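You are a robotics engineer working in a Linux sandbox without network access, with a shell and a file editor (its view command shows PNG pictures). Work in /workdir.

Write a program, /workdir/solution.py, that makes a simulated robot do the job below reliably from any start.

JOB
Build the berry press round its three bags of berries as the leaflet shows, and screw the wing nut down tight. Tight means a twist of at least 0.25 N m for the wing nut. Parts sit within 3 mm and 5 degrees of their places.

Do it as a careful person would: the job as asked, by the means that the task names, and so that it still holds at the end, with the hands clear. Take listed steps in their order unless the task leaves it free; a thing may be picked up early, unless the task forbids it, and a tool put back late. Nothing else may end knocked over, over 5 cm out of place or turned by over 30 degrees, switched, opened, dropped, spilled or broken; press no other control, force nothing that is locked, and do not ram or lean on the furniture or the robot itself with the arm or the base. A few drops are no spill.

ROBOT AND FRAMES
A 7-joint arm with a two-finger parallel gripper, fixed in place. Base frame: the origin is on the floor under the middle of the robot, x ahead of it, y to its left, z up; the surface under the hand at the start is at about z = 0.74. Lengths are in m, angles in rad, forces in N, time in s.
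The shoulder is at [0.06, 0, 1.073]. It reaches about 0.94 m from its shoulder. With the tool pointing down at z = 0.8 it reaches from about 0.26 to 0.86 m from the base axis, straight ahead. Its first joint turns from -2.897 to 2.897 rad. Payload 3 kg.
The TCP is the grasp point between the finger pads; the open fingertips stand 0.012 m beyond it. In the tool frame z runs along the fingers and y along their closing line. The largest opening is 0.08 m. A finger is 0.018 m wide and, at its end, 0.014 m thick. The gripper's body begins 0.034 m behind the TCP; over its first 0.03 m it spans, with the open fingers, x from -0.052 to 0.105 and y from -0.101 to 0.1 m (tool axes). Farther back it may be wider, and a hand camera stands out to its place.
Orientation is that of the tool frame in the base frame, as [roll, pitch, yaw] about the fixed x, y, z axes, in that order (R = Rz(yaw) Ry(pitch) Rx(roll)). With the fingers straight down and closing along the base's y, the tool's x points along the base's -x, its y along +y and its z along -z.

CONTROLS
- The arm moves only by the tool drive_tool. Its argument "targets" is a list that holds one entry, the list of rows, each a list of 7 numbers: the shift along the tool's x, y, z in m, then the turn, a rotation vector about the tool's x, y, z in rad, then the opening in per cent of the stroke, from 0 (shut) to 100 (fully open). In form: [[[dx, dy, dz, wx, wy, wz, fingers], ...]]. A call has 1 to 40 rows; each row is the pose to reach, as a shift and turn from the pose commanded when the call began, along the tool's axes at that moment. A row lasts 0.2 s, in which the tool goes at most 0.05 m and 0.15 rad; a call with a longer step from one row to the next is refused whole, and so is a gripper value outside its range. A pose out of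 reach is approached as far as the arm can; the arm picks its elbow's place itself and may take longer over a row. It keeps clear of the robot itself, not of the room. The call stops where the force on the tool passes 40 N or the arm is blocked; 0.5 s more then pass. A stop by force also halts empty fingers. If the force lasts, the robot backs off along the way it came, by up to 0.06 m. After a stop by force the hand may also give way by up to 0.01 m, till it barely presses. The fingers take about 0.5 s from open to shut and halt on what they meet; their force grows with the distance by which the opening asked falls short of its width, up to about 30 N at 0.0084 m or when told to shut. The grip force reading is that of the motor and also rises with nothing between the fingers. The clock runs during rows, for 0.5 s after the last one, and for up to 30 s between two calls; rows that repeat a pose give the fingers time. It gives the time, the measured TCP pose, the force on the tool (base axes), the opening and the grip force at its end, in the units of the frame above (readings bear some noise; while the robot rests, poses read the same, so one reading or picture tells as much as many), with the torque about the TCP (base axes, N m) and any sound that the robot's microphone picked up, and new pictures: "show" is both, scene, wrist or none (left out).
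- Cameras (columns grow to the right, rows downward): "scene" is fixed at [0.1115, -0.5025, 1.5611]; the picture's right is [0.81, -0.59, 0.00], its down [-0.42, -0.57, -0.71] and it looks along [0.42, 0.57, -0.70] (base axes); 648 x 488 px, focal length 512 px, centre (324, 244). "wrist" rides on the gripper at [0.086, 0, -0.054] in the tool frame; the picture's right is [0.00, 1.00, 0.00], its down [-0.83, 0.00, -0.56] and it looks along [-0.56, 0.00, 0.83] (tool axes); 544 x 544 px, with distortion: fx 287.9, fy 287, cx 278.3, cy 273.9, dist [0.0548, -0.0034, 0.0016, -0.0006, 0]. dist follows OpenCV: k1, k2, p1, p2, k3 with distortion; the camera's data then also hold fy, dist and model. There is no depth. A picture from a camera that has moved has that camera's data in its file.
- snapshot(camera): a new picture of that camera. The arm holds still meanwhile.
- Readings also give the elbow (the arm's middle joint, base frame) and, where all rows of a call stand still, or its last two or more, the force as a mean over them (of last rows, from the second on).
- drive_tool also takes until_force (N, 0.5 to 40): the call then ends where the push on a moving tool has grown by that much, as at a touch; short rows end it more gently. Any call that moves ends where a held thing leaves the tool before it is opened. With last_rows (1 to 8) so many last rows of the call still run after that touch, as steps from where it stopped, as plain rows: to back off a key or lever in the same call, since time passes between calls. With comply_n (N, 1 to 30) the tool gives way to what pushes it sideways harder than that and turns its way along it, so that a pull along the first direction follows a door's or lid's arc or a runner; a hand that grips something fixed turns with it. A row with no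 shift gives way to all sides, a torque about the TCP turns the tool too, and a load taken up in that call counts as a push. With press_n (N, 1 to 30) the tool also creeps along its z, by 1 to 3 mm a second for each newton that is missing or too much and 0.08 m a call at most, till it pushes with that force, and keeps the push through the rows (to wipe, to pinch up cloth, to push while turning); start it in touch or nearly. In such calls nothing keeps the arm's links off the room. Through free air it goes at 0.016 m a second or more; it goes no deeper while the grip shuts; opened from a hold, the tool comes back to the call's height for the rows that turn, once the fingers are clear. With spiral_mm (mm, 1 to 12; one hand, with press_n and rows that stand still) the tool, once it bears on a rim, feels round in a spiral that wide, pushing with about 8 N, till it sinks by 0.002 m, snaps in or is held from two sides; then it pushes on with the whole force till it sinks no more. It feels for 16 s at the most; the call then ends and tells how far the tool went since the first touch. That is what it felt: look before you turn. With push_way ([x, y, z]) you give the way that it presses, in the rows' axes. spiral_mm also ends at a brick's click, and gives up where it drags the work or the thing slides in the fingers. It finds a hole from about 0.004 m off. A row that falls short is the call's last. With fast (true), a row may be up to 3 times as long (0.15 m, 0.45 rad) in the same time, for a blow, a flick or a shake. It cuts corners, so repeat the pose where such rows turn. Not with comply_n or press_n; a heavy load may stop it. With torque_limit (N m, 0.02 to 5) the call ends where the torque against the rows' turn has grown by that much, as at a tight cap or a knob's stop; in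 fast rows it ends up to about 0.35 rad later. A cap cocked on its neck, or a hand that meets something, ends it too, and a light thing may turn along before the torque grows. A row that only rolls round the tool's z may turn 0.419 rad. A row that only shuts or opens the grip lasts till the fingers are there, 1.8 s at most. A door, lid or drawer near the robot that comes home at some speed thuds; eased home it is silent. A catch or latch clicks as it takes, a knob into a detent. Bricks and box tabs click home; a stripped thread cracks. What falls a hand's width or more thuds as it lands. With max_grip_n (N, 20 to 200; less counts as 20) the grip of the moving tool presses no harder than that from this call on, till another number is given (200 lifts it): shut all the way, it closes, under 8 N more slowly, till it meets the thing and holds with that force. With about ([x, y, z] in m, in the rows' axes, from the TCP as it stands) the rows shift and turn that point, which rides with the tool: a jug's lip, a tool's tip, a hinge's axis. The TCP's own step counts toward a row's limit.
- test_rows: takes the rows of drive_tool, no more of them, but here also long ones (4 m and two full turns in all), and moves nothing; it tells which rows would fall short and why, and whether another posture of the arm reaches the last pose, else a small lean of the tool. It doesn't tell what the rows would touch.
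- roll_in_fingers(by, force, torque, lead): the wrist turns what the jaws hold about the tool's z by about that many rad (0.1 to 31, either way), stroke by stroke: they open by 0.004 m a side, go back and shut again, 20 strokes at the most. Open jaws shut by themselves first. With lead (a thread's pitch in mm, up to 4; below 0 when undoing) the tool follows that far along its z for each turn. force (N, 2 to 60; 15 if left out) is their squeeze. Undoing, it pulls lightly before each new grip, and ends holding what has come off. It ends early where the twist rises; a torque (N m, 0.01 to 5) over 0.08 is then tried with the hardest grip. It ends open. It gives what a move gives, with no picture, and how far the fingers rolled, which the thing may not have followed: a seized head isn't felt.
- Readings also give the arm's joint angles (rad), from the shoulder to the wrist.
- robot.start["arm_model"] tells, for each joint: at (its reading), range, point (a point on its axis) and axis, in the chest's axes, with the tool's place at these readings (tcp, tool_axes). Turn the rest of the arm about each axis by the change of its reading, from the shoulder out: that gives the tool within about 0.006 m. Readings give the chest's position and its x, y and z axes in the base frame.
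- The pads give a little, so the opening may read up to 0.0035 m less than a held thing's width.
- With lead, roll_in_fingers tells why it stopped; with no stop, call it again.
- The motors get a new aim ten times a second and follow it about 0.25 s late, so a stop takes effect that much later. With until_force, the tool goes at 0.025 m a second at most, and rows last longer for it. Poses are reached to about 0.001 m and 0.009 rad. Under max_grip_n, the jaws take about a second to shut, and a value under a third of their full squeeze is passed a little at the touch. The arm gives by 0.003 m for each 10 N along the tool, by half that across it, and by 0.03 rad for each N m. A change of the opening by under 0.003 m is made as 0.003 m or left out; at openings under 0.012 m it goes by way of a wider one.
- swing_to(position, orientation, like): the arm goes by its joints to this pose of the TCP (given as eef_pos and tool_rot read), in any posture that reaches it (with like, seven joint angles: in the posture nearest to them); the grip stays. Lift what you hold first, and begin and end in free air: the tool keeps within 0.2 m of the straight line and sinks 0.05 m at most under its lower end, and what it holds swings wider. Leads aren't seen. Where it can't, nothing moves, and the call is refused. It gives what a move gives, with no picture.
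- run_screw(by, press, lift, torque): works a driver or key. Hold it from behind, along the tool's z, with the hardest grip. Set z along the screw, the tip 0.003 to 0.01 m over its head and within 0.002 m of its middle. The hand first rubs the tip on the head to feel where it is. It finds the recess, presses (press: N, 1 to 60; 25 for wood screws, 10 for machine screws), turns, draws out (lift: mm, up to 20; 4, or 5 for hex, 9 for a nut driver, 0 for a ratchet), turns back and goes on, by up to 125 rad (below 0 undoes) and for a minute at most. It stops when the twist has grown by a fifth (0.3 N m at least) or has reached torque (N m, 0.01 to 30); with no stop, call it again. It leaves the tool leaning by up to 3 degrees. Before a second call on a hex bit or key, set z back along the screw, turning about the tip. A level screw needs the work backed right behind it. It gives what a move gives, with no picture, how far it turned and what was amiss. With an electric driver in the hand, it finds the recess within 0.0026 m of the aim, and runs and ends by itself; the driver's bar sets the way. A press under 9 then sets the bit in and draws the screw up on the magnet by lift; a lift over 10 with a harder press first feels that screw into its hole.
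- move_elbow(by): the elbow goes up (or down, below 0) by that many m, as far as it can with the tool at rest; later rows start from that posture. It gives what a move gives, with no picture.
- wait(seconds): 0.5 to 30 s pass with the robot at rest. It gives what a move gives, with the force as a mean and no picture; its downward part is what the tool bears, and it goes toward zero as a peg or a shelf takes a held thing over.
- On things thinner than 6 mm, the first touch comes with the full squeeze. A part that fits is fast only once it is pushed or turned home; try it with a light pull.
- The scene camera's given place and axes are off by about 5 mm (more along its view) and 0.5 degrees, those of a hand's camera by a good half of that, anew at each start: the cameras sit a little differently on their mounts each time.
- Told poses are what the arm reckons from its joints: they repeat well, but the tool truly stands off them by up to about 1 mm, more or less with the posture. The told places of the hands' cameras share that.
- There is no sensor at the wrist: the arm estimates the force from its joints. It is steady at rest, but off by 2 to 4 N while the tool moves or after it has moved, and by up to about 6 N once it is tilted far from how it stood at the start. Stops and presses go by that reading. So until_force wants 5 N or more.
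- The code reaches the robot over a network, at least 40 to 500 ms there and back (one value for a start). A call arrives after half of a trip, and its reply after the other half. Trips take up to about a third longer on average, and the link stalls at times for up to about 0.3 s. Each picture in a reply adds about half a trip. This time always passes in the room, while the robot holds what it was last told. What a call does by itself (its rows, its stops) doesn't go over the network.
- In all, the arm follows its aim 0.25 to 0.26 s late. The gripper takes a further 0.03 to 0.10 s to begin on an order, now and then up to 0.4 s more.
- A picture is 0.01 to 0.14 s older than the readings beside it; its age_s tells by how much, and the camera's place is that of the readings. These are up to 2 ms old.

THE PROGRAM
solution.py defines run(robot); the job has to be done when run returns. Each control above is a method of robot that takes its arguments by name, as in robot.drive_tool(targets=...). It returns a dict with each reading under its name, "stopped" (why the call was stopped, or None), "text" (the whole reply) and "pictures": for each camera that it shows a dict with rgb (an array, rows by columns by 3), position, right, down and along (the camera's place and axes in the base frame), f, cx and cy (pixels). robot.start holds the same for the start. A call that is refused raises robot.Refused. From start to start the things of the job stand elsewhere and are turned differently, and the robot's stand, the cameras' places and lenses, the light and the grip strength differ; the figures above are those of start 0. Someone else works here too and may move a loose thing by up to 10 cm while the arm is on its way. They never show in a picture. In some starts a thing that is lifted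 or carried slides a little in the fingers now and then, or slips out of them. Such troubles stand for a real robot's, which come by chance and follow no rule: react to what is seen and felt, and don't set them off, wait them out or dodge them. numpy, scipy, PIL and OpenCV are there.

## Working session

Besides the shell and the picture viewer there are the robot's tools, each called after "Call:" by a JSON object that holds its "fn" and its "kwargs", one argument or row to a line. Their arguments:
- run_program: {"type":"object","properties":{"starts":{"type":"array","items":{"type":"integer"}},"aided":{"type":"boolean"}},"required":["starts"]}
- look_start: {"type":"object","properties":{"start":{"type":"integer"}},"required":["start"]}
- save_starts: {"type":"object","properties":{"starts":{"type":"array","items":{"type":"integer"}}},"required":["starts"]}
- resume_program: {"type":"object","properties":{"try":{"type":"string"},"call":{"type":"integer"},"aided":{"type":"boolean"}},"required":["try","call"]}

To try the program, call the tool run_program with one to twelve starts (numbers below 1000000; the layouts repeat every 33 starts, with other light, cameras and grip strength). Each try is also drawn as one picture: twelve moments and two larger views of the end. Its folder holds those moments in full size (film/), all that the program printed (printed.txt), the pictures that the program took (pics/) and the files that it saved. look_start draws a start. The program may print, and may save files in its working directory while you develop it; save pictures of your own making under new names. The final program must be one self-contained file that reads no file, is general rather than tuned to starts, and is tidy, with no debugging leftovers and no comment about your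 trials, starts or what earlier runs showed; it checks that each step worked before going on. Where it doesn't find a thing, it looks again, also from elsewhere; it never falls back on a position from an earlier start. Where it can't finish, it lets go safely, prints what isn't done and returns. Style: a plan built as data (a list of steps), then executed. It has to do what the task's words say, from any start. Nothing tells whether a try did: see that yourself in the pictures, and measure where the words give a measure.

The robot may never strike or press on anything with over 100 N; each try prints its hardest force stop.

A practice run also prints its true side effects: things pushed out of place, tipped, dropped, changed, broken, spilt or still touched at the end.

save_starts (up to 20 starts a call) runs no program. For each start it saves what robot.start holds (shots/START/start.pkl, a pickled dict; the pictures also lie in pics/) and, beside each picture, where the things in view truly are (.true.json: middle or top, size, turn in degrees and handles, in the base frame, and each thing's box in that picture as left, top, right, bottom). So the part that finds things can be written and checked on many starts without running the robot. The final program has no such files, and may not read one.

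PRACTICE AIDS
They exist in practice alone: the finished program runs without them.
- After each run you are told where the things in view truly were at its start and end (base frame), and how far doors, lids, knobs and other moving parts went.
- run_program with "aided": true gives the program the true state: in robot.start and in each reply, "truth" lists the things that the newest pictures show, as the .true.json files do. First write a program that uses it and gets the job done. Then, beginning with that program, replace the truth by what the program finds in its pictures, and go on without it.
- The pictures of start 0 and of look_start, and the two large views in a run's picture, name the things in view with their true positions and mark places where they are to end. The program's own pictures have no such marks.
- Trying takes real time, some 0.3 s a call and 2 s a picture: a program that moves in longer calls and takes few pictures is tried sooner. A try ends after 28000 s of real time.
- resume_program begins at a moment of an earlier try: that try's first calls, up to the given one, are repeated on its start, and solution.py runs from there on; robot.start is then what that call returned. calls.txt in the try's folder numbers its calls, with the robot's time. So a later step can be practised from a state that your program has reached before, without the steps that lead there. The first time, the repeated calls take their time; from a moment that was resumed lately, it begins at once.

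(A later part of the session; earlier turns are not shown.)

```bash
cd /workdir && sed -n 268,480p dev/p6_job.py
```

```text
        return self.arm.look()

    def handiest(self, hands, opening, things, also=lambda hand: 0.0):
        """The index of the pose with the most room and the least stretch, or None if none will do."""
        points, now = hand_points(opening), tilt_and_yaw(self.arm.aim)[1]
        costs = []
        for hand in hands:
            cost = math.inf
            body = carry(hand, points)
            if body[:, 2].min() > self.ground(hand) + 0.5 * MM and reachable(hand):
                room = clearance(body, things)
                if room > 0.5 * MM:
                    tilt, yaw = tilt_and_yaw(hand)
                    cost = (max(0.0, 7 * MM - room) / MM + 0.3 * max(0.0, stretch(hand) - EASY_STRETCH) / MM
                            + 4 * np.linalg.norm(tilt) + 0.2 * abs(yaw - now) + also(hand))
            costs.append(cost)
        return int(np.argmin(costs)) if min(costs) < math.inf else None

    # -------- finding things

    def survey(self):
        """Looks over the table until the pan and all loose parts are found."""
        if not self.held:
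            self.arm.opening = FULLY_OPEN
        fallen, views = self.find_fallen(), []
        for stops in SURVEYS:
            if abs(stops[-1][1] - self.arm.aim[1, 3]) < abs(stops[0][1] - self.arm.aim[1, 3]):
                stops = stops[::-1]
            views += [self.look_from(self.viewpoint(np.array([x, y, TABLE]), distance, turn)) for x, y, distance, turn in stops]
            if self.pan is None:
                self.pan = self.pan_among(views, ROUGHLY_RESTING)
            if self.pan is not None and self.take_stock(views, fallen):
                return
        if self.pan is None:
            raise Trouble("the pan is not to be seen")

    def pan_among(self, views, sigma=RESTING):
        """The pan's pose as seen best, wherever it stands in the views."""
        found = []
        for view in views:
            found += sightings(view, PAN, TABLE, view.eye, 0.3, self.in_hand(), 4, sigma)
            if self.built:
                riders = [(t.part.shape, t.pose) for t in self.built]
                guesses = [pose for _, pose in found]
                if any(shape is HOOP for shape, _ in riders):
                    guesses += sweep(view, HOOP, TABLE + 133.5 * MM, view.eye, 0.3, 2)
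                found = [self.loaded_pan(view, guess, riders) for guess in guesses]
        score, pose = max(found, key=lambda sighting: sighting[0], default=(0.0, None))
        return at_height(pose, TABLE) if score > 0.5 else None

    def loaded_pan(self, view, guess, riders):
        """Fits the pan at a guessed place, with what is built on it, over all its turns."""
        fits = []
        for yaw in yaw_of(self.pan) + span(45 * DEG, 3 * DEG):
            pose = upright(*guess[:2, 3], TABLE, yaw)
            things = [(PAN, pose)] + [(shape, pose @ seat) for shape, seat in riders]
            seen = [(view.edges(shape, place, things + self.in_hand()), place) for shape, place in things]
            fits.append((sum(len(edges) * view.scores(edges, place, view.soft) for edges, place in seen), pose, things))
        _, pose, things = max(fits, key=lambda fit: fit[0])
        return track(view, PAN, pose, things[1:] + self.in_hand(), NUDGES, RESTING)[::-1]

    def take_stock(self, views, fallen):
        """Lists the trays and the loose parts anew; tells whether all were found."""
        trays = [sighting for view in views for sighting in sightings(view, TRAY, TABLE, view.eye, 0.25, self.press(), 3)]
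        self.trays, self.loose = [], list(fallen)
        for score, pose in sorted(trays, key=lambda sighting: -sighting[0]):
            stands_free = apart(pose, self.pan) > 0.22 and all(apart(pose, tray) > 0.27 for tray in self.trays)
            if score > 0.45 and stands_free and len(self.trays) < TRAY_COUNT:
                self.trays.append(turned_like(pose, upright(), math.pi))
        found = self.in_slots(views) + self.search(views, ON_TRAYS)
        self.accept([(score, thing) for score, thing in found if self.tray_under(thing.pose) is not None])
        self.accept(found + self.search(views, (STAVES, TOPPLED, *TUMBLED)))
        return not any(self.missing(part) for part in PARTS)

    def missing(self, part):
        return max(0, part.count - sum(thing.part.kind is part for thing in self.built + self.loose + [self.held] if thing))

    def in_slots(self, views):
        """The best sighting of a stave at each of the slots, whichever tray has them."""
        found = []
        for tray, slot in itertools.product(self.trays if self.missing(STAVES) else (), SLOT_PLACES):
            seen = [(score, Thing(STAVES, pose)) for view in views
                    for score, pose in sightings(view, STAVE, TABLE + slot[2], carry(tray, slot), 16 * MM, self.press(), 2)
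                    if score > 0.42 and abs(wrapped(yaw_of(pose) - yaw_of(tray), math.pi)) < 6 * DEG]
            found += sorted(seen, key=lambda sighting: -sighting[0])[:1]
        return found

    def search(self, views, parts):
        """Scored sightings of the missing parts; one in an odd place, perhaps a picture on the leaflet, needs a second view."""
        seen = [(score, Thing(part, pose), view)
                for part in parts if self.missing(part.kind) for level in part.levels for view in views
                for score, pose in sightings(view, part.shape, TABLE + level, view.eye, 0.3, self.parts(), 3 + 3 * self.missing(part.kind))
                if score > 0.48]
        found, far_end = [], max((tray[0, 3] + 0.2 for tray in self.trays), default=math.inf)
        for score, thing, view in seen:
            if thing.part is not STAVES and self.tray_under(thing.pose) is not None:
                found.append((score, thing))
            elif thing.pose[0, 3] < far_end and any(alike(thing, again) for _, again, other in seen if other is not view):
                found.append((score - 0.2, thing))
        return found

    def accept(self, found):
        """Lists the best sightings that leave each other room, as many as are missing."""
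        for _, thing in sorted(found, key=lambda sighting: -sighting[0]):
            if (self.missing(thing.part.kind) and not any(alike(thing, t) for t in self.mirages + self.loose)
                    and not any(overlap((thing.part.shape, thing.pose), other) for other in self.parts())):
                self.loose.append(thing)

    def find_fallen(self):
        """Looks from three sides for staves that lie near the place where one was lost."""
        if not self.leads or sum(thing.part is STAVES for thing in self.built) == STAVES.count:
            return []
        place = at_height(self.leads[0], TABLE)[:3, 3]
        views = [self.look_from(self.viewpoint(place, 0.34, turn, 0.0)) for turn in (170 * DEG, 80 * DEG, -10 * DEG)]
        return self.lying_in(views, place)

    def lying_in(self, views, place):
        fixed = self.press() + [(TRAY, pose) for pose in self.trays] + self.holders
        guesses = [(score, Thing(part, pose)) for part in FALLEN for level in part.levels for view in views
                   for score, pose in sightings(view, part.shape, TABLE + level, place, 0.2, fixed, 4)]
        tried, fits = [], []
        for _, thing in sorted(guesses, key=lambda guess: -guess[0]):
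            if len(tried) < 14 and not any(alike(thing, other) for other in tried):
                tried.append(thing)
                score, pose = anneal(views, thing.part.shape, thing.pose, fixed)
                if score > 0.61 and lies_there(views, thing.part.shape, pose, fixed):
                    fits.append((score, Thing(thing.part, pose)))
        fallen = []
        for _, thing in sorted(fits, key=lambda fit: -fit[0]):
            if not (any(alike(thing, t) for t in self.mirages + fallen)
                    or any(overlap((thing.part.shape, thing.pose), (t.part.shape, t.pose), 3 * MM) for t in fallen)):
                fallen.append(thing)
        return fallen

    def calibrate(self):
        """Measures the camera's seat on the hand, and the pan, from five sides of the pan."""
        views, poses = [], []
        for turn, offset, height, lean in CALIBRATION_POSES * 2:
            yaw = bearing(self.pan) + turn
            view = self.look_from(hand_at(self.pan[:3, 3] + offset * heading(yaw) + height * UP, yaw, lean))
            found = sightings(view, PAN, TABLE, self.pan[:3, 3], 0.15, [], 3, ROUGHLY_RESTING)
            if not found or found[0][0] < 0.5:
                self.pan = None
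                self.survey()
                continue
            self.pan = at_height(upright(*found[0][1][:3, 3], yaw_of(found[0][1])), TABLE)
            views, poses = views[-4:] + [view], poses[-4:] + [found[0][1]]
            if len(views) == 5:
                mount, pan = calibrate(views, poses, self.arm.mount)
                fits = [refine([view], PAN, pan, [], RESTING) for view in views]
                if all(score > 0.6 and apart(pose, pan) < 0.9 * MM for pose, score in fits):
                    self.arm.mount = mount
                    self.pan = pan @ upright(yaw=SOCKETS[np.argmax(sum(spout_scores(view, pan, []) for view in views))])
                    return
                for view in views:
                    view.mount = self.arm.mount
        raise Trouble("the views of the pan do not agree")

    def watch_pan(self, view):
        """Updates the pan's pose; tells whether it still stood where it was last seen."""
        others = self.scenery()[1:] + self.in_hand()
        if len(view.edges(PAN, self.pan, others)) < 60:
            return True
        pose, score = track(view, PAN, self.pan, others, NUDGES, (1.5 * MM, 1.5 * MM, 1e-5, 1e-5, 1e-5, 0.015))
        if score > 0.5:
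            still, self.pan = apart(pose, self.pan) < 3 * MM, pose
            return still
        self.find_pan()
        return False

    def find_pan(self):
        for turn, distance in ((0.0, 0.42), (90 * DEG, 0.42), (170 * DEG, 0.48)):
            pan = self.pan_among([self.look_from(self.viewpoint(self.pan[:3, 3], distance, turn, 0.0))])
            if pan is not None:
                self.pan = pan
                return
        raise Trouble("the pan is not to be seen")

    def close_look(self, thing, hand):
        """Measures a loose thing from two places over the hand's grip on it, and from farther off if in doubt; tells whether it is there."""
        part, others = thing.part, self.scenery(thing)
        aside = min((shifted(hand, side * hand[:3, 1] + 0.1 * UP) for side in (-0.045, 0.045)), key=stretch)
        views = [self.look_from(aside), self.look_from(shifted(hand, 0.07 * UP))]
        if part in FALLEN + AWKWARD:
            score, pose = anneal(views, part.shape, thing.pose, others)
        else:
            score, pose = self.best_fit(views, thing, 0.025)
            if score < part.sure:
                wide = [self.look_from(self.viewpoint(thing.pose[:3, 3], 0.29, turn, 0.0)) for turn in (150 * DEG, 20 * DEG)]
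                score, pose = max((score, pose), self.best_fit(wide, thing, 0.1), key=lambda fit: fit[0])
                if score > part.least:
                    pose, _ = refine(views + wide, part.shape, pose, others, ANYHOW)
        if score < part.least:
            return False
        if tilt_of(pose) < 3 * DEG:
            z = self.ground(pose) if pose[2, 3] < self.ground(pose) + 3 * MM else pose[2, 3]
            pose, _ = refine(views, part.shape, upright(*pose[:2, 3], z, yaw_of(pose)), others, RESTING)
        thing.pose = turned_like(pose, thing.pose, part.shape.period)
        return True

    def best_fit(self, views, thing, half):
        """The score and pose of the best fit to the views within this distance of where the thing was."""
        shape, others = thing.part.shape, self.scenery(thing)
        levels = {round(z, 3) for z in (thing.pose[2, 3], self.ground(thing.pose))}
        guesses = [pose for z in levels for _, pose in sightings(views[-1], shape, z, thing.pose[:3, 3], half, others, 2)]
        if thing.part in TO_TIP:
            guesses.append(track(views[-1], shape, thing.pose, others, ROLLS, RESTING, thing.pose)[0])
        fits = [triangulate(views, shape, pose, others) for pose in guesses]
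        return max((fit for fit in fits if fit[1][2, 3] > TABLE - 8 * MM), key=lambda fit: fit[0], default=(0.0, None))

    def look_down_on(self, bag):
        """Measures a lying bag from straight above; tells whether it is there."""
        view = self.look_from(self.viewpoint(bag.pose[:3, 3], 0.27, 160 * DEG))
```

```bash
cd /workdir && sed -n 480,675p dev/p6_job.py
```

```text
        view = self.look_from(self.viewpoint(bag.pose[:3, 3], 0.27, 160 * DEG))
        found = sightings(view, LYING_BAG, self.ground(bag.pose), bag.pose[:3, 3], 0.05, self.scenery(bag), 4)
        if not found or found[0][0] < 0.4:
            return False
        bag.pose = turned_like(found[0][1], bag.pose, math.pi)
        if bag.part is LAID_OUT:
            bag.pose = max((bag.pose @ upright(yaw=end) for end in BOTH_WAYS), key=self.ring_score)
        return True

    def ring_score(self, bag):
        """Looks at one end of a laid-out bag for the ring that ties its head."""
        view = self.look_from(shifted(bag @ LAID_OUT.grips[0], 0.05 * UP))
        return view.scores(BAG.top, bag @ LAID_OUT.righted @ step_of(RING_SHIFTS), view.sharp).max()

    # -------- taking a part

    def next_loose(self, part):
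        """The nearest of its kind, the awkward ones last; but the farthest bag, so that the tray is drawn near only once."""
        if not any(thing.part.kind is part for thing in self.loose):
            self.survey()
        things = [thing for thing in self.loose if thing.part.kind is part]
        if not things:
            self.mirages = []
            self.leads = self.leads[1:] or [*sorted(self.trays, key=lambda tray: -tray[1, 3])[:1], self.pan, *FOREGROUND]
            raise Trouble(f"no {part.shape.name} is to be seen")
        return min(things, key=lambda t: (t.part is not part, len(t.missed), apart(t.pose, frame(SHOULDER)) * (-1 if part is BAGS else 1)))

    def in_the_way(self, thing, hand):
        """The standing staves that keep the hand from a toppled bag."""
        staves = [t for t in self.loose if t.part is STAVES and thing.part is TOPPLED]
        body = carry(hand, np.vstack([WRIST, hand_points(thing.part.opening)]))
        return [t for t in staves if clearance(body, [(STAVE, t.pose)]) < 8 * MM]

    def choose_grip(self, thing, nearer=np.zeros(3)):
        """The hand's best pose for taking the thing, if it and its surroundings were shifted by nearer.

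        Staves make way for a toppled bag. A fallen stave or a washer with no good grip is given rougher ones.
        """
        part = thing.part
        things = [(SLOT if shape is STAVE and part is TOPPLED else shape, shifted(pose, nearer)) for shape, pose in self.scenery(thing)]

        def preference(hand):
            room = wrist_room(hand, things)
            way_down = np.vstack([carry(hand, hand_points(part.opening)) + rise * MM * UP for rise in (9, 18, 27)])
            if min(room, clearance(way_down, things)) < MM:
                return math.inf
            return (300 * hand[2, 3] + max(0.0, 10 * MM - room) / MM + 3 * len(self.in_the_way(thing, shifted(hand, -nearer)))
                    + 8 * sum((hand[:3, 1] @ missed[:3, 1]) ** 2 for missed in thing.missed))

        hands = shifted(grip_frame(thing), nearer) @ np.array(part.grips)
        best = self.handiest(hands, part.opening, things, preference)
        if best is None and part in LAST_RESORT:
            thing.part = LAST_RESORT[part]
            return self.choose_grip(thing, nearer)
        return None if best is None else hands[best]

    def fetch(self, part):
        """Takes a part of this kind; what has fallen is set right first, and what is in the way is set aside."""
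        blockers = []
        for _ in range(20):
            if self.held and self.held.part is part:
                return
            if self.held:
                self.set_down()
            thing = blockers[0] if blockers else self.next_loose(part)
            if self.choose_grip(thing) is None and self.draw_near(thing):
                blockers = []
                continue
            try:
                hand = self.home_in(thing)
            except Trouble:     # the table is to be looked over again, without this sighting
                self.mirages.append(thing)
                if thing.part.kind is STAVES and (not self.leads or thing.part is STAVES and self.tray_under(thing.pose) is None):
                    self.note_loss(part, thing.pose)
                self.loose = []
                raise
            blockers = self.in_the_way(thing, hand)
            if thing.part in TO_TIP:
                self.tip_over(thing, hand)
            elif not blockers:
                self.grasp(thing, hand)
        raise Trouble(f"the {part.shape.name} cannot be set right")

    def home_in(self, thing):
        """Looks closely until the hand is over the thing; gives the hand's pose for the grip."""
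        hand, name = self.choose_grip(thing), thing.part.shape.name
        for _ in range(4):
            if hand is None or len(thing.missed) > 2:
                break
            expected, self.arm.opening = thing.pose, thing.part.opening
            if not (self.look_down_on(thing) if thing.part.shape is LYING_BAG else self.close_look(thing, hand)):
                raise Trouble(f"the {name} is not where it was seen")
            hand = self.choose_grip(thing)
            if hand is not None and apart(thing.pose, expected) < 15 * MM:
                return hand
        raise Trouble(f"the hand cannot get at the {name}")

    def lower_onto(self, thing, hand):
        """Brings the open fingers down beside the thing; tells whether they got there."""
        above = carry(thing.pose, thing.part.shape.hull)[:, 2].max() - carry(hand, hand_points(0.0))[:, 2].min() + 6 * MM
        self.arm.opening = thing.part.opening
        if angle_between(hand, self.arm.aim) > 10 * DEG or apart(hand, self.arm.aim) > 0.02:
            self.travel(shifted(hand, max(above, 0.07) * UP))
        self.go(at_height(hand, self.arm.aim[2, 3]), shifted(hand, above * UP), step=0.02)
        self.arm.centre(np.zeros(3), hand[:3, 3])
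        if apart(self.arm.pose, hand) < 3 * MM:
            self.arm.feel((hand[2, 3] - self.arm.pose[2, 3]) * UP, 10)
        return self.arm.pose[2, 3] - hand[2, 3] < 3 * MM

    def grasp(self, thing, hand):
        part = thing.part
        lowered = self.lower_onto(thing, hand)
        if lowered:
            self.arm.jaws(0.0)
        if not (lowered and -3.5 * MM < self.arm.gap - part.width < 3.5 * MM + part.askew):
            self.arm.jaws(part.opening)
            self.go(shifted(self.arm.aim, 0.05 * UP), step=0.02)
            thing.missed += (hand,)
            raise Trouble(f"the fingers missed the {part.shape.name}")
        self.loose = [other for other in self.loose if other is not thing]
        self.taken_from, self.mirages = grip_frame(thing), []
        self.held = Thing(part, inverse(at_height(hand, self.arm.pose[2, 3])) @ self.taken_from)
        if part.holder and self.tray_under(thing.pose) is not None and all(apart(thing.pose, pose) > 0.04 for _, pose in self.holders):
            self.holders.append((part.holder, thing.pose))
        self.go(shifted(self.arm.aim, 0.025 * UP), step=0.01, rest=0)

    def tip_over(self, thing, hand):
        """Leads the part's upper rear corner along an arc about its front edge, until it falls onto its next face."""
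        lever = rear_corner(thing.part.shape) * [2, 0, 1] - TIPPING_DEPTH * UP
        arc = [spin([0, angle, 0]) @ lever - lever + (TIPPING_GAP, 0, 0) for angle in np.arange(0, 65, 8) * DEG]
        if self.lower_onto(thing, hand):
            self.go(*(shifted(hand, thing.pose[:3, :3] @ by) for by in arc), step=2 * MM, rest=0)
        self.go(shifted(self.arm.aim, 0.05 * UP), step=0.02)
        thing.part, thing.pose = thing.part.becomes, thing.pose @ thing.part.righted

    def watch_held(self, view):
        """Measures how the part sits in the fingers."""
        part = self.held.part
        pose, score = track(view, part.shape, view.hand @ self.held.pose, self.press(), SLIDES, part.wobble, view.hand)
        if part is STAVES:
            pose, _ = refine([view], FOOTED_STAVE, swung_to_foot(view, pose), [], part.wobble, view.hand, reaches=(2.0, 1.5))
        if score > 0.3:
            self.held.pose = inverse(view.hand) @ pose

    def bare_place(self):
        """A roomy place for the part in the hand: on the table before the trays, or on the nearest tray."""
        part, places = self.held.part, []
        body = np.vstack([WRIST, hand_points(part.width), hand_points(part.opening)])
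        tray = min(self.trays, key=lambda pose: apart(pose, self.taken_from), default=None)
        for place in [tray @ spot for spot in part.spots] if part.spots and tray is not None else BARE_PLACES:
            hands = [place @ inverse(self.held.pose @ part.righted)]
            if part is TOPPLED:     # either end may turn out to be the head
                hands += [place @ upright(yaw=end) @ LAID_OUT.grips[0] for end in BOTH_WAYS]
            aslant = abs(abs(twist(hands[-1])) - 98 * DEG)      # the wrist turns over most easily sideways
            if aslant < 36 * DEG and all(reachable(hand) and 0.29 < stretch(hand) < EASY_STRETCH for hand in hands):
                points = np.vstack([carry(hands[0] @ self.held.pose, part.shape.hull), *(carry(hand, body) for hand in hands)])
                run_out = (0.0, 0.03, 0.06) if part in ON_SIDE else (0.0,)
                room = min(clearance(points + ahead * place[:3, 0], self.scenery()) for ahead in run_out)
                if room > 5 * MM:
                    places.append((min(room, 0.04) + 0.25 * min(apart(place, frame()), 0.54) - 0.02 * aslant, place))
        if not places:
            raise Trouble(f"there is no room to set the {part.shape.name} down")
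        return max(places, key=lambda option: option[0])[1]

    def set_down(self):
        """Sets the part in the hand down in the open; for a fallen one the hand turns over as far as it takes to right it."""
        part = self.held.part
        if part in FALLEN and inverse(self.held.pose)[0, 3] < 0:
            self.held.pose, self.taken_from = (pose @ upright(yaw=math.pi) for pose in (self.held.pose, self.taken_from))
        place = self.bare_place()
        hand = place @ inverse(self.held.pose @ part.righted)
        erect = hand_at(hand[:3, 3] + 0.12 * UP, tilt_and_yaw(hand)[1])
        self.travel(erect)
        self.go(shifted(hand, 0.08 * UP))
        if part is STAVES or part in FALLEN:
            self.watch_held(self.arm.look())
            hand = place @ inverse(self.held.pose @ part.righted)
        self.go(shifted(hand, 8 * MM * UP), step=0.02)
        self.arm.feel(-(14 * MM + part.askew / 2) * UP, 7)
        self.check_hold()
        self.release()
        self.loose.append(Thing(part.becomes or part, place))
        if part in AWKWARD:     # it may have turned in the jaws, so it is looked for anew
            self.note_loss(part, place)
            self.loose = []
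        self.go(erect)

    # -------- the tray

    def slide_tray(self, tray, distance):
        """Hooks both fingertips on the tray's near rim and slides it along its length; gives its new pose."""
        start, rim = (-0.148, -0.155) if distance < 0 else (-0.19, -0.179)
        hand = tray @ hand_at((start, 0, 0.0185), 0.0, -8 * DEG)
        self.arm.opening = 0.06
        self.travel(shifted(hand, 0.03 * UP))
        self.arm.feel(-0.03 * UP)
```

View /workdir/tmp/o.png

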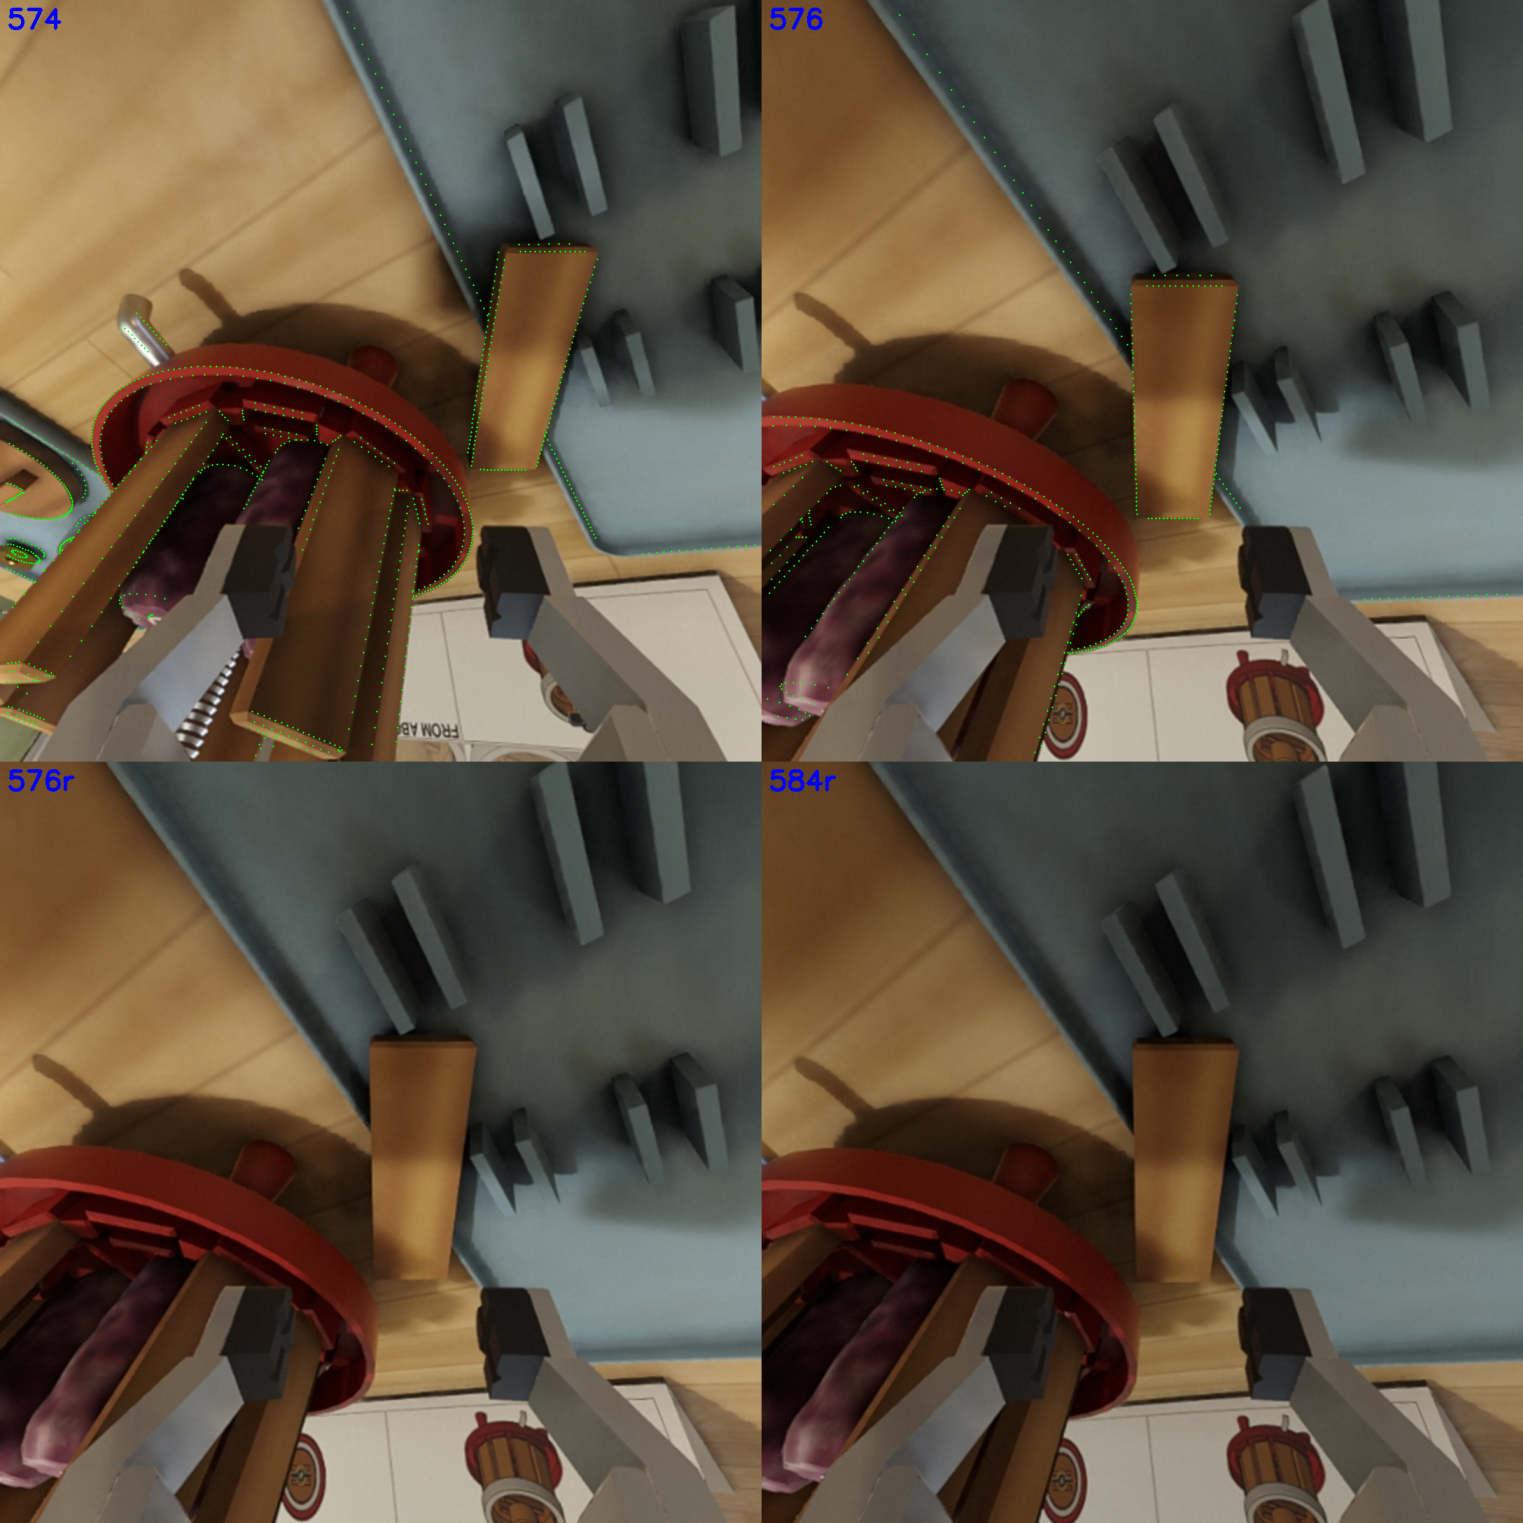

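```bash
cd /workdir && ls runs/067_start191 && grep -n -E "^ *(5[6-9][0-9]|60[0-9]) " runs/067_start191/all.txt | cut -c1-220 | head -60; tail -40 runs/067_start191/log.txt | cut -c1-200; grep -n "SLOT" dev/p2_shapes.py
```

```text
all.txt
calls.txt
film
film.png
log.txt
pics
printed.txt
solution.py
views.pkl
391:561 1445.4 drive_tool n13 last[-105.7, 271.6, -32.5, -7.3, 0.0, 23.7, 100.0] {} -> [555.8, 138.5, 1096.6] rpy[-0.1, -17.3, 173.2] F[0.1, 2.5, 1.4] T[-0.08, 0.0, 0.12] gap 0.0800 J[0.03, -0.26, 0.26, 2.36, -0.08, 0.75
392:563 1449.0 drive_tool n13 last[46.7, 283.7, 14.5, -9.4, -0.0, 30.4, 100.0] {} -> [569.4, -148.7, 1097.1] rpy[-0.2, -17.2, 141.2] F[1.1, 1.4, 1.7] T[-0.2, 0.12, 0.0] gap 0.0800 J[-0.23, -0.2, -0.03, 2.31, -0.19, 0.77,
393:565 1465.7 drive_tool n35 last[-326.5, -273.5, 127.5, -8.0, 18.9, 169.5, 56.2] {} -> [527.7, 236.5, 877.9] rpy[14.8, 10.7, -30.2] F[1.4, 1.8, 2.4] T[0.14, 0.06, 0.42] gap 0.0451 J[-0.08, 0.37, 0.63, 2.18, -0.65, 0.92
394:567 1469.9 drive_tool n16 last[5.6, 52.4, 28.4, 0.0, -0.0, -0.1, 56.2] {} -> [551.1, 273.6, 837.3] rpy[14.8, 10.8, -30.2] F[0.5, 2.9, 1.3] T[-0.02, -0.1, 0.21] gap 0.0451 J[0.03, 0.56, 0.57, 2.01, -0.74, 0.95, 1.63] 
395:569 1473.3 drive_tool n6 last[6.8, 10.8, 42.9, -5.1, 5.5, 0.1, 56.2] {} -> [552.4, 271.7, 792.4] rpy[9.5, 5.3, -31.3] F[0.6, 1.8, 2.0] T[-0.08, 0.03, 0.27] gap 0.0451 J[-0.03, 0.65, 0.57, 2.03, -0.74, 0.78, 1.61] 
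396:570 1475.5 drive_tool n11 last[2.4, 4.3, 25.6, -0.0, 0.0, 0.0, 56.2] {'until_force': 10} -> [553.3, 271.4, 782.6] rpy[9.1, 5.4, -31.3] F[1.1, 1.6, 2.4] T[0.0, -0.12, 0.09] gap 0.0448 J[-0.02, 0.67, 0.55, 2.03, -0.76,
397:571 1476.6 drive_tool n2 last[0.0, 0.0, 0.0, 0.0, 0.0, 0.0, 56.2] {} -> [553.5, 271.6, 782.9] rpy[9.6, 5.3, -31.3] F[1.4, 2.1, 2.6] T[-0.06, -0.04, 0.08] gap 0.0451 J[-0.01, 0.67, 0.55, 2.02, -0.75, 0.78, 1.61] 
398:572 1478.1 drive_tool n4 last[-4.6, -8.3, -49.1, 0.0, 0.0, 0.0, 56.2] {} -> [552.1, 271.6, 832.1] rpy[9.6, 5.4, -31.3] F[0.7, 1.8, 0.6] T[0.06, 0.02, 0.01] gap 0.0451 J[-0.05, 0.56, 0.61, 2.05, -0.66, 0.84, 1.55] 
399:573 1483.0 drive_tool n15 last[-3.1, -50.6, -33.1, -0.0, 0.0, -0.0, 56.2] {} -> [528.6, 234.9, 873.2] rpy[9.6, 5.3, -31.3] F[0.1, 1.8, 0.7] T[0.0, -0.18, 0.19] gap 0.0451 J[-0.16, 0.37, 0.66, 2.22, -0.55, 0.81, 1.45]
400:575 1487.4 drive_tool n17 last[2.7, 49.8, 29.3, -0.0, 0.0, 0.0, 56.2] {} -> [552.6, 271.8, 836.0] rpy[9.6, 5.4, -31.3] F[0.9, 1.8, 2.2] T[-0.18, 0.09, 0.25] gap 0.0451 J[-0.07, 0.56, 0.62, 2.05, -0.66, 0.84, 1.55] 
401:577 1490.8 drive_tool n6 last[4.2, 7.0, 43.3, 0.0, 0.3, -0.0, 56.2] {} -> [552.0, 271.8, 792.1] rpy[9.5, 4.9, -31.3] F[0.7, 2.5, 3.1] T[0.09, -0.03, 0.17] gap 0.0451 J[-0.02, 0.65, 0.56, 2.03, -0.72, 0.78, 1.59] 
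402:578 1493.0 drive_tool n11 last[2.2, 4.2, 25.0, -0.0, 0.0, 0.0, 56.2] {'until_force': 10} -> [553.0, 272.5, 782.4] rpy[9.4, 4.9, -31.3] F[1.1, 1.7, 3.9] T[0.05, -0.07, 0.05] gap 0.0448 J[-0.02, 0.68, 0.56, 2.02, -0.75
403:579 1494.2 drive_tool n2 last[0.0, 0.0, 0.0, 0.0, 0.0, 0.0, 56.2] {} -> [552.8, 272.1, 782.4] rpy[9.3, 4.9, -31.4] F[3.8, 3.9, 4.3] T[0.1, -0.05, 0.03] gap 0.0454 J[-0.02, 0.68, 0.56, 2.02, -0.75, 0.77, 1.61] 
404:580 1495.7 drive_tool n4 last[-4.4, -8.3, -49.1, 0.0, 0.0, 0.0, 56.2] {} -> [551.8, 271.3, 832.2] rpy[9.5, 4.9, -31.3] F[0.5, 2.3, 2.2] T[0.02, -0.07, -0.02] gap 0.0451 J[-0.07, 0.56, 0.62, 2.06, -0.66, 0.84, 1.55] 
405:581 1500.6 drive_tool n15 last[-3.0, -50.7, -33.6, -0.0, 0.0, 0.0, 56.2] {} -> [528.9, 234.0, 873.5] rpy[9.5, 4.9, -31.3] F[0.0, 2.3, 1.7] T[-0.09, -0.06, 0.38] gap 0.0451 J[-0.18, 0.37, 0.68, 2.22, -0.55, 0.82, 1.45
406:583 1504.8 drive_tool n16 last[2.7, 49.9, 29.4, 0.0, -0.0, 0.0, 56.2] {} -> [552.2, 271.7, 835.9] rpy[9.5, 4.9, -31.3] F[-0.1, 2.4, 1.2] T[-0.12, -0.2, 0.28] gap 0.0451 J[-0.09, 0.56, 0.64, 2.05, -0.67, 0.85, 1.55] 
407:585 1508.2 drive_tool n6 last[3.7, 7.5, 43.6, -0.3, -0.3, 0.1, 56.2] {} -> [552.4, 271.6, 791.8] rpy[9.1, 5.4, -31.3] F[1.2, 1.3, 1.4] T[0.0, -0.11, 0.0] gap 0.0451 J[-0.03, 0.65, 0.57, 2.04, -0.75, 0.78, 1.61] 
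408:586 1510.4 drive_tool n11 last[2.4, 4.1, 25.1, -0.0, 0.0, 0.0, 56.2] {'until_force': 10} -> [552.6, 272.0, 782.2] rpy[9.0, 5.3, -31.3] F[0.8, 1.1, 2.6] T[-0.08, -0.01, 0.03] gap 0.0448 J[-0.02, 0.67, 0.55, 2.03, -0.7
409:587 1511.5 drive_tool n2 last[0.0, 0.0, 0.0, 0.0, 0.0, 0.0, 56.2] {} -> [552.6, 272.0, 782.2] rpy[9.0, 5.4, -31.3] F[1.2, 0.9, 3.3] T[-0.04, 0.0, 0.03] gap 0.0448 J[-0.02, 0.67, 0.55, 2.03, -0.76, 0.76, 1.62] 
410:588 1513.0 drive_tool n4 last[-4.6, -8.0, -49.1, 0.0, 0.0, 0.0, 56.2] {} -> [551.9, 271.4, 831.6] rpy[9.1, 5.4, -31.3] F[1.0, 1.7, 1.2] T[-0.12, -0.1, 0.08] gap 0.0451 J[-0.06, 0.56, 0.61, 2.06, -0.67, 0.82, 1.56] 
411:589 1522.3 drive_tool n37 last[35.1, -22.8, -184.8, 0.5, 13.0, 123.5, 100.0] {} -> [511.4, 304.4, 1013.7] rpy[-0.1, 0.0, -155.9] F[0.4, 2.0, 2.4] T[-0.1, -0.12, 0.01] gap 0.0800 J[-0.8, 0.8, 1.61, 2.09, -0.86, 1.24, 
412:591 1523.7 drive_tool n2 last[-0.0, 0.0, -19.9, 0.0, 0.0, 0.0, 100.0] {} -> [511.5, 304.3, 1033.9] rpy[-0.1, 0.0, -155.9] F[0.9, 0.9, 2.0] T[-0.27, 0.14, -0.01] gap 0.0800 J[-0.82, 0.81, 1.65, 2.07, -0.85, 1.29, -2.3
413:592 1528.1 swing_to n1 last[0.0, 0.0, 0.0, 0.0, 0.0, 0.0, 0.0] {'position': [0.47441169939082123, 0.2797551490285954, 1.153], 'orientation': [3.1415926535897927, 2.220446049250313e-16, -2.547797811410683], 'like': [0
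414:593 1532.0 drive_tool n16 last[-26.9, -14.0, 138.3, -0.0, -0.2, -80.1, 100.0] {} -> [504.6, 283.3, 1015.4] rpy[0.0, 0.3, 114.1] F[0.0, 1.6, 1.2] T[-0.17, -0.23, 0.18] gap 0.0800 J[0.59, 0.0, -0.02, 2.22, 0.01, 0.92, 
415:595 1536.4 drive_tool n17 last[-15.0, 17.4, 0.3, 0.0, 0.1, 90.0, 100.0] {} -> [481.9, 289.8, 1014.5] rpy[0.0, 0.3, 24.2] F[0.4, 0.7, 2.3] T[0.06, -0.29, 0.19] gap 0.0800 J[0.57, -0.04, 0.03, 2.28, 0.0, 0.9, 0.18] 
416:597 1572.7 drive_tool n29 last[-145.4, 90.1, -82.3, 25.8, 1.4, -171.7, 100.0] {} -> [578.4, 431.5, 1097.2] rpy[0.1, -17.3, -162.4] F[-0.5, 1.3, 2.3] T[-0.1, -0.31, 0.05] gap 0.0800 J[0.59, 0.23, 0.13, 1.79, -0.2, 0.8
417:599 1576.3 drive_tool n13 last[-105.4, 271.7, -32.7, -7.3, -0.0, 23.6, 100.0] {} -> [555.5, 139.1, 1096.4] rpy[0.0, -17.0, 173.0] F[-0.2, 1.8, 2.7] T[-0.25, 0.02, -0.01] gap 0.0800 J[0.36, -0.25, -0.06, 2.36, -0.19, 
418:601 1579.9 drive_tool n13 last[47.0, 283.8, 14.4, -9.4, 0.0, 30.4, 100.0] {} -> [570.1, -149.2, 1096.5] rpy[0.1, -17.0, 141.2] F[0.2, 2.8, 1.8] T[-0.1, 0.18, 0.08] gap 0.0800 J[0.08, -0.21, -0.33, 2.3, -0.26, 0.78, -
419:603 1598.3 drive_tool n18 last[-30.2, 58.0, 95.2, -23.9, 0.1, 77.3, 100.0] {} -> [534.0, -193.7, 996.2] rpy[-0.1, -17.0, 60.4] F[1.9, 2.4, 2.7] T[-0.04, -0.07, 0.15] gap 0.0800 J[-0.03, 0.02, -0.28, 2.24, -0.35, 0.97
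420:605 1601.5 drive_tool n11 last[-200.0, 156.2, -61.8, 8.8, 0.0, -28.3, 100.0] {} -> [501.3, 65.9, 996.4] rpy[0.2, -17.2, 89.9] F[0.3, 1.6, 1.7] T[0.04, -0.16, 0.17] gap 0.0800 J[0.23, -0.16, 0.01, 2.46, -0.36, 0.95, -
421:607 1604.7 drive_tool n11 last[-231.1, 32.7, -71.6, 8.7, -0.0, -28.3, 100.0] {} -> [468.6, 307.7, 996.6] rpy[-0.1, -17.3, 119.6] F[1.1, 2.0, 2.2] T[-0.02, 0.11, 0.24] gap 0.0800 J[0.47, 0.02, 0.26, 2.24, -0.36, 0.98,
422:609 1608.0 drive_tool n11 last[-204.5, -102.0, -63.5, 5.7, -0.0, -18.2, 100.0] {} -> [450.9, 544.0, 997.0] rpy[0.1, -17.0, 138.7] F[1.2, 1.9, 1.5] T[-0.05, 0.15, 0.07] gap 0.0800 J[0.74, 0.49, 0.34, 1.6, -0.49, 1.18,
[588 1513s] !! stand stave 10 in its socket: the hand cannot get at the fallen stave
[592 1524s]   stop {'position': [0.47441169939082123, 0.2797551490285954, 1.153], 'orientation': [3.1415926535897927, 2.220446049250313e-16, -2.547797811410683], 'like': [0.5937948421791102, 0.2, 0.0,
[596 1536s]   anneal 0.85 (570.5 259.5 759.0 y146.2 t0.0) -> (571.0 258.4 756.6 y150.0 t10.2)
[596 1536s]   anneal 0.85 (558.2 267.7 759.0 y146.2 t0.0) -> (571.0 258.4 756.7 y149.9 t10.1)
[596 1536s]   anneal 0.85 (579.6 256.2 743.0 y150.6 t0.0) -> (571.0 258.4 756.7 y150.0 t10.2)
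[596 1536s]   anneal 0.52 (390.0 385.8 759.0 y88.2 t0.0) -> (390.1 389.2 753.6 y88.3 t0.0)
[596 1536s]   anneal 0.52 (389.4 396.0 743.0 y90.0 t0.0) -> (388.3 402.4 731.4 y88.9 t2.1)
[596 1536s]   anneal 0.36 (399.4 380.0 744.0 y88.2 t0.0) -> (410.3 407.1 725.4 y88.2 t7.9)
[596 1536s]   anneal 0.85 (585.6 250.1 759.0 y153.3 t0.0) -> (571.0 258.3 756.6 y150.0 t10.2)
[596 1536s]   anneal 0.44 (584.9 139.0 744.0 y89.8 t0.0) -> (584.8 138.9 744.3 y89.4 t0.1)
[596 1536s]   anneal 0.67 (391.1 433.5 759.0 y89.9 t0.0) -> (407.9 420.5 735.1 y88.8 t65.4)
[596 1536s]   anneal 0.59 (520.7 109.7 744.0 y74.1 t0.0) -> (541.1 123.3 748.0 y74.0 t30.7)
[596 1536s]   anneal 0.85 (601.0 244.4 743.0 y151.7 t0.0) -> (571.0 258.4 756.8 y150.0 t10.1)
[596 1536s]   anneal 0.85 (536.7 276.0 743.0 y146.8 t0.0) -> (571.0 258.4 756.7 y150.0 t10.2)
[596 1536s]   anneal 0.28 (401.9 455.9 744.0 y88.2 t0.0) -> (401.9 455.5 744.5 y88.1 t2.2)
[596 1536s]   anneal 0.89 (585.1 127.6 744.0 y87.8 t0.0) -> (586.0 147.7 743.4 y88.2 t16.8)
[602 1580s] stock False pan (583.1 115.0 740.0 y177.2 t0.0) trays ['(593.7 -196.4 740.0 y3.2 t0.0)', '(574.3 398.3 740.0 y-1.9 t0.0)'] ['hoop(658 -148 744)', 'washer(587 -294 744)', 'block(672 -284 74
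[618 1622s] stock False pan (583.1 115.0 740.0 y177.2 t0.0) trays ['(594.3 -196.0 740.0 y3.2 t0.0)', '(572.1 396.8 740.0 y-1.9 t0.0)'] ['hoop(658 -148 744)', 'washer(589 -292 752)', 'block(673 -284 74
[618 1622s] !! stand stave 10 in its socket: no stave is to be seen
[624 1667s]   anneal 0.88 (568.5 259.9 759.0 y148.1 t0.0) -> (570.3 258.3 753.4 y148.4 t5.1)
[624 1667s]   anneal 0.88 (576.4 254.2 743.0 y148.3 t0.0) -> (570.3 258.3 753.5 y148.4 t5.1)
[624 1667s]   anneal 0.54 (756.2 325.3 759.0 y89.9 t0.0) -> (757.7 322.8 754.5 y89.9 t4.4)
[624 1667s]   anneal 0.88 (573.4 266.3 743.0 y151.9 t0.0) -> (570.3 258.2 753.4 y148.4 t5.1)
[624 1667s]   anneal 0.60 (753.1 371.0 759.0 y88.8 t0.0) -> (757.9 376.6 754.3 y88.9 t3.2)
[624 1667s]   anneal 0.48 (574.8 592.8 759.0 y89.7 t0.0) -> (583.5 626.0 792.0 y90.3 t38.7)
[624 1667s]   anneal 0.88 (552.2 267.0 743.0 y147.6 t0.0) -> (570.3 258.2 753.4 y148.4 t5.1)
[624 1667s]   anneal 0.88 (584.6 249.8 759.0 y148.0 t0.0) -> (570.3 258.2 753.4 y148.4 t5.1)
[624 1667s]   anneal 0.56 (764.8 308.8 743.0 y88.2 t0.0) -> (739.8 318.7 729.3 y88.3 t69.1)
[624 1667s]   anneal 0.51 (761.6 315.7 743.0 y90.4 t0.0) -> (761.7 316.7 742.2 y88.4 t8.8)
[624 1667s]   anneal 0.72 (398.5 391.8 759.0 y87.1 t0.0) -> (403.5 409.4 736.3 y88.3 t54.4)
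[624 1667s]   anneal 0.39 (743.1 332.7 744.0 y89.9 t0.0) -> (738.0 334.7 716.9 y87.4 t3.2)
[624 1667s]   anneal 0.56 (571.0 275.2 744.0 y144.8 t0.0) -> (587.1 271.9 735.2 y151.8 t17.1)
[624 1667s]   anneal 0.88 (580.3 272.0 759.0 y143.2 t0.0) -> (570.3 258.2 753.3 y148.4 t4.9)
[630 1711s] stock True pan (583.1 115.0 740.0 y177.2 t0.0) trays ['(591.1 -196.6 740.0 y3.3 t0.0)', '(574.2 398.1 740.0 y-1.9 t0.0)'] ['fallen stave0(570 258 753)', 'hoop(658 -148 744)', 'washer(588 -
[634 1732s]   anneal 0.83 (570.3 258.2 753.4 y148.4 t5.1) -> (570.4 257.2 753.7 y148.5 t11.4)
[634 1732s]   close True fallen stave (570.4 257.2 753.7 y148.5 t11.4) hand (549.6 270.4 830.6 y148.4 t20.1)
[637 1739s]   stop {'until_force': 10} [0.5518, 0.2721, 0.7829] F [0.1, 0.7, 3.9] T [0.02, -0.34, 0.19] gap 0.0448 stopped in row 8: touch; the commanded pose now lies on the row's line, as far along 
[639 1744s] !! stand stave 10 in its socket: the fingers missed the fallen stave
[639 1744s] STEP let go
[640 1746s] !! Not done: stand stave 10 in its socket; leave the staves' tray where it stood
177:SLOT_PLACES = grid((-73.5, 11.5), span(100, 50), [4]) * MM     # on the tray that holds the staves
178:SLOT_WALLS = [Box((-17, 17), y, (0, 21)) for y in ((-10.7, -6.3), (6.3, 10.7))]
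179:SLOT = Shape("slot", SLOT_WALLS, [wall.face() for wall in SLOT_WALLS])
```

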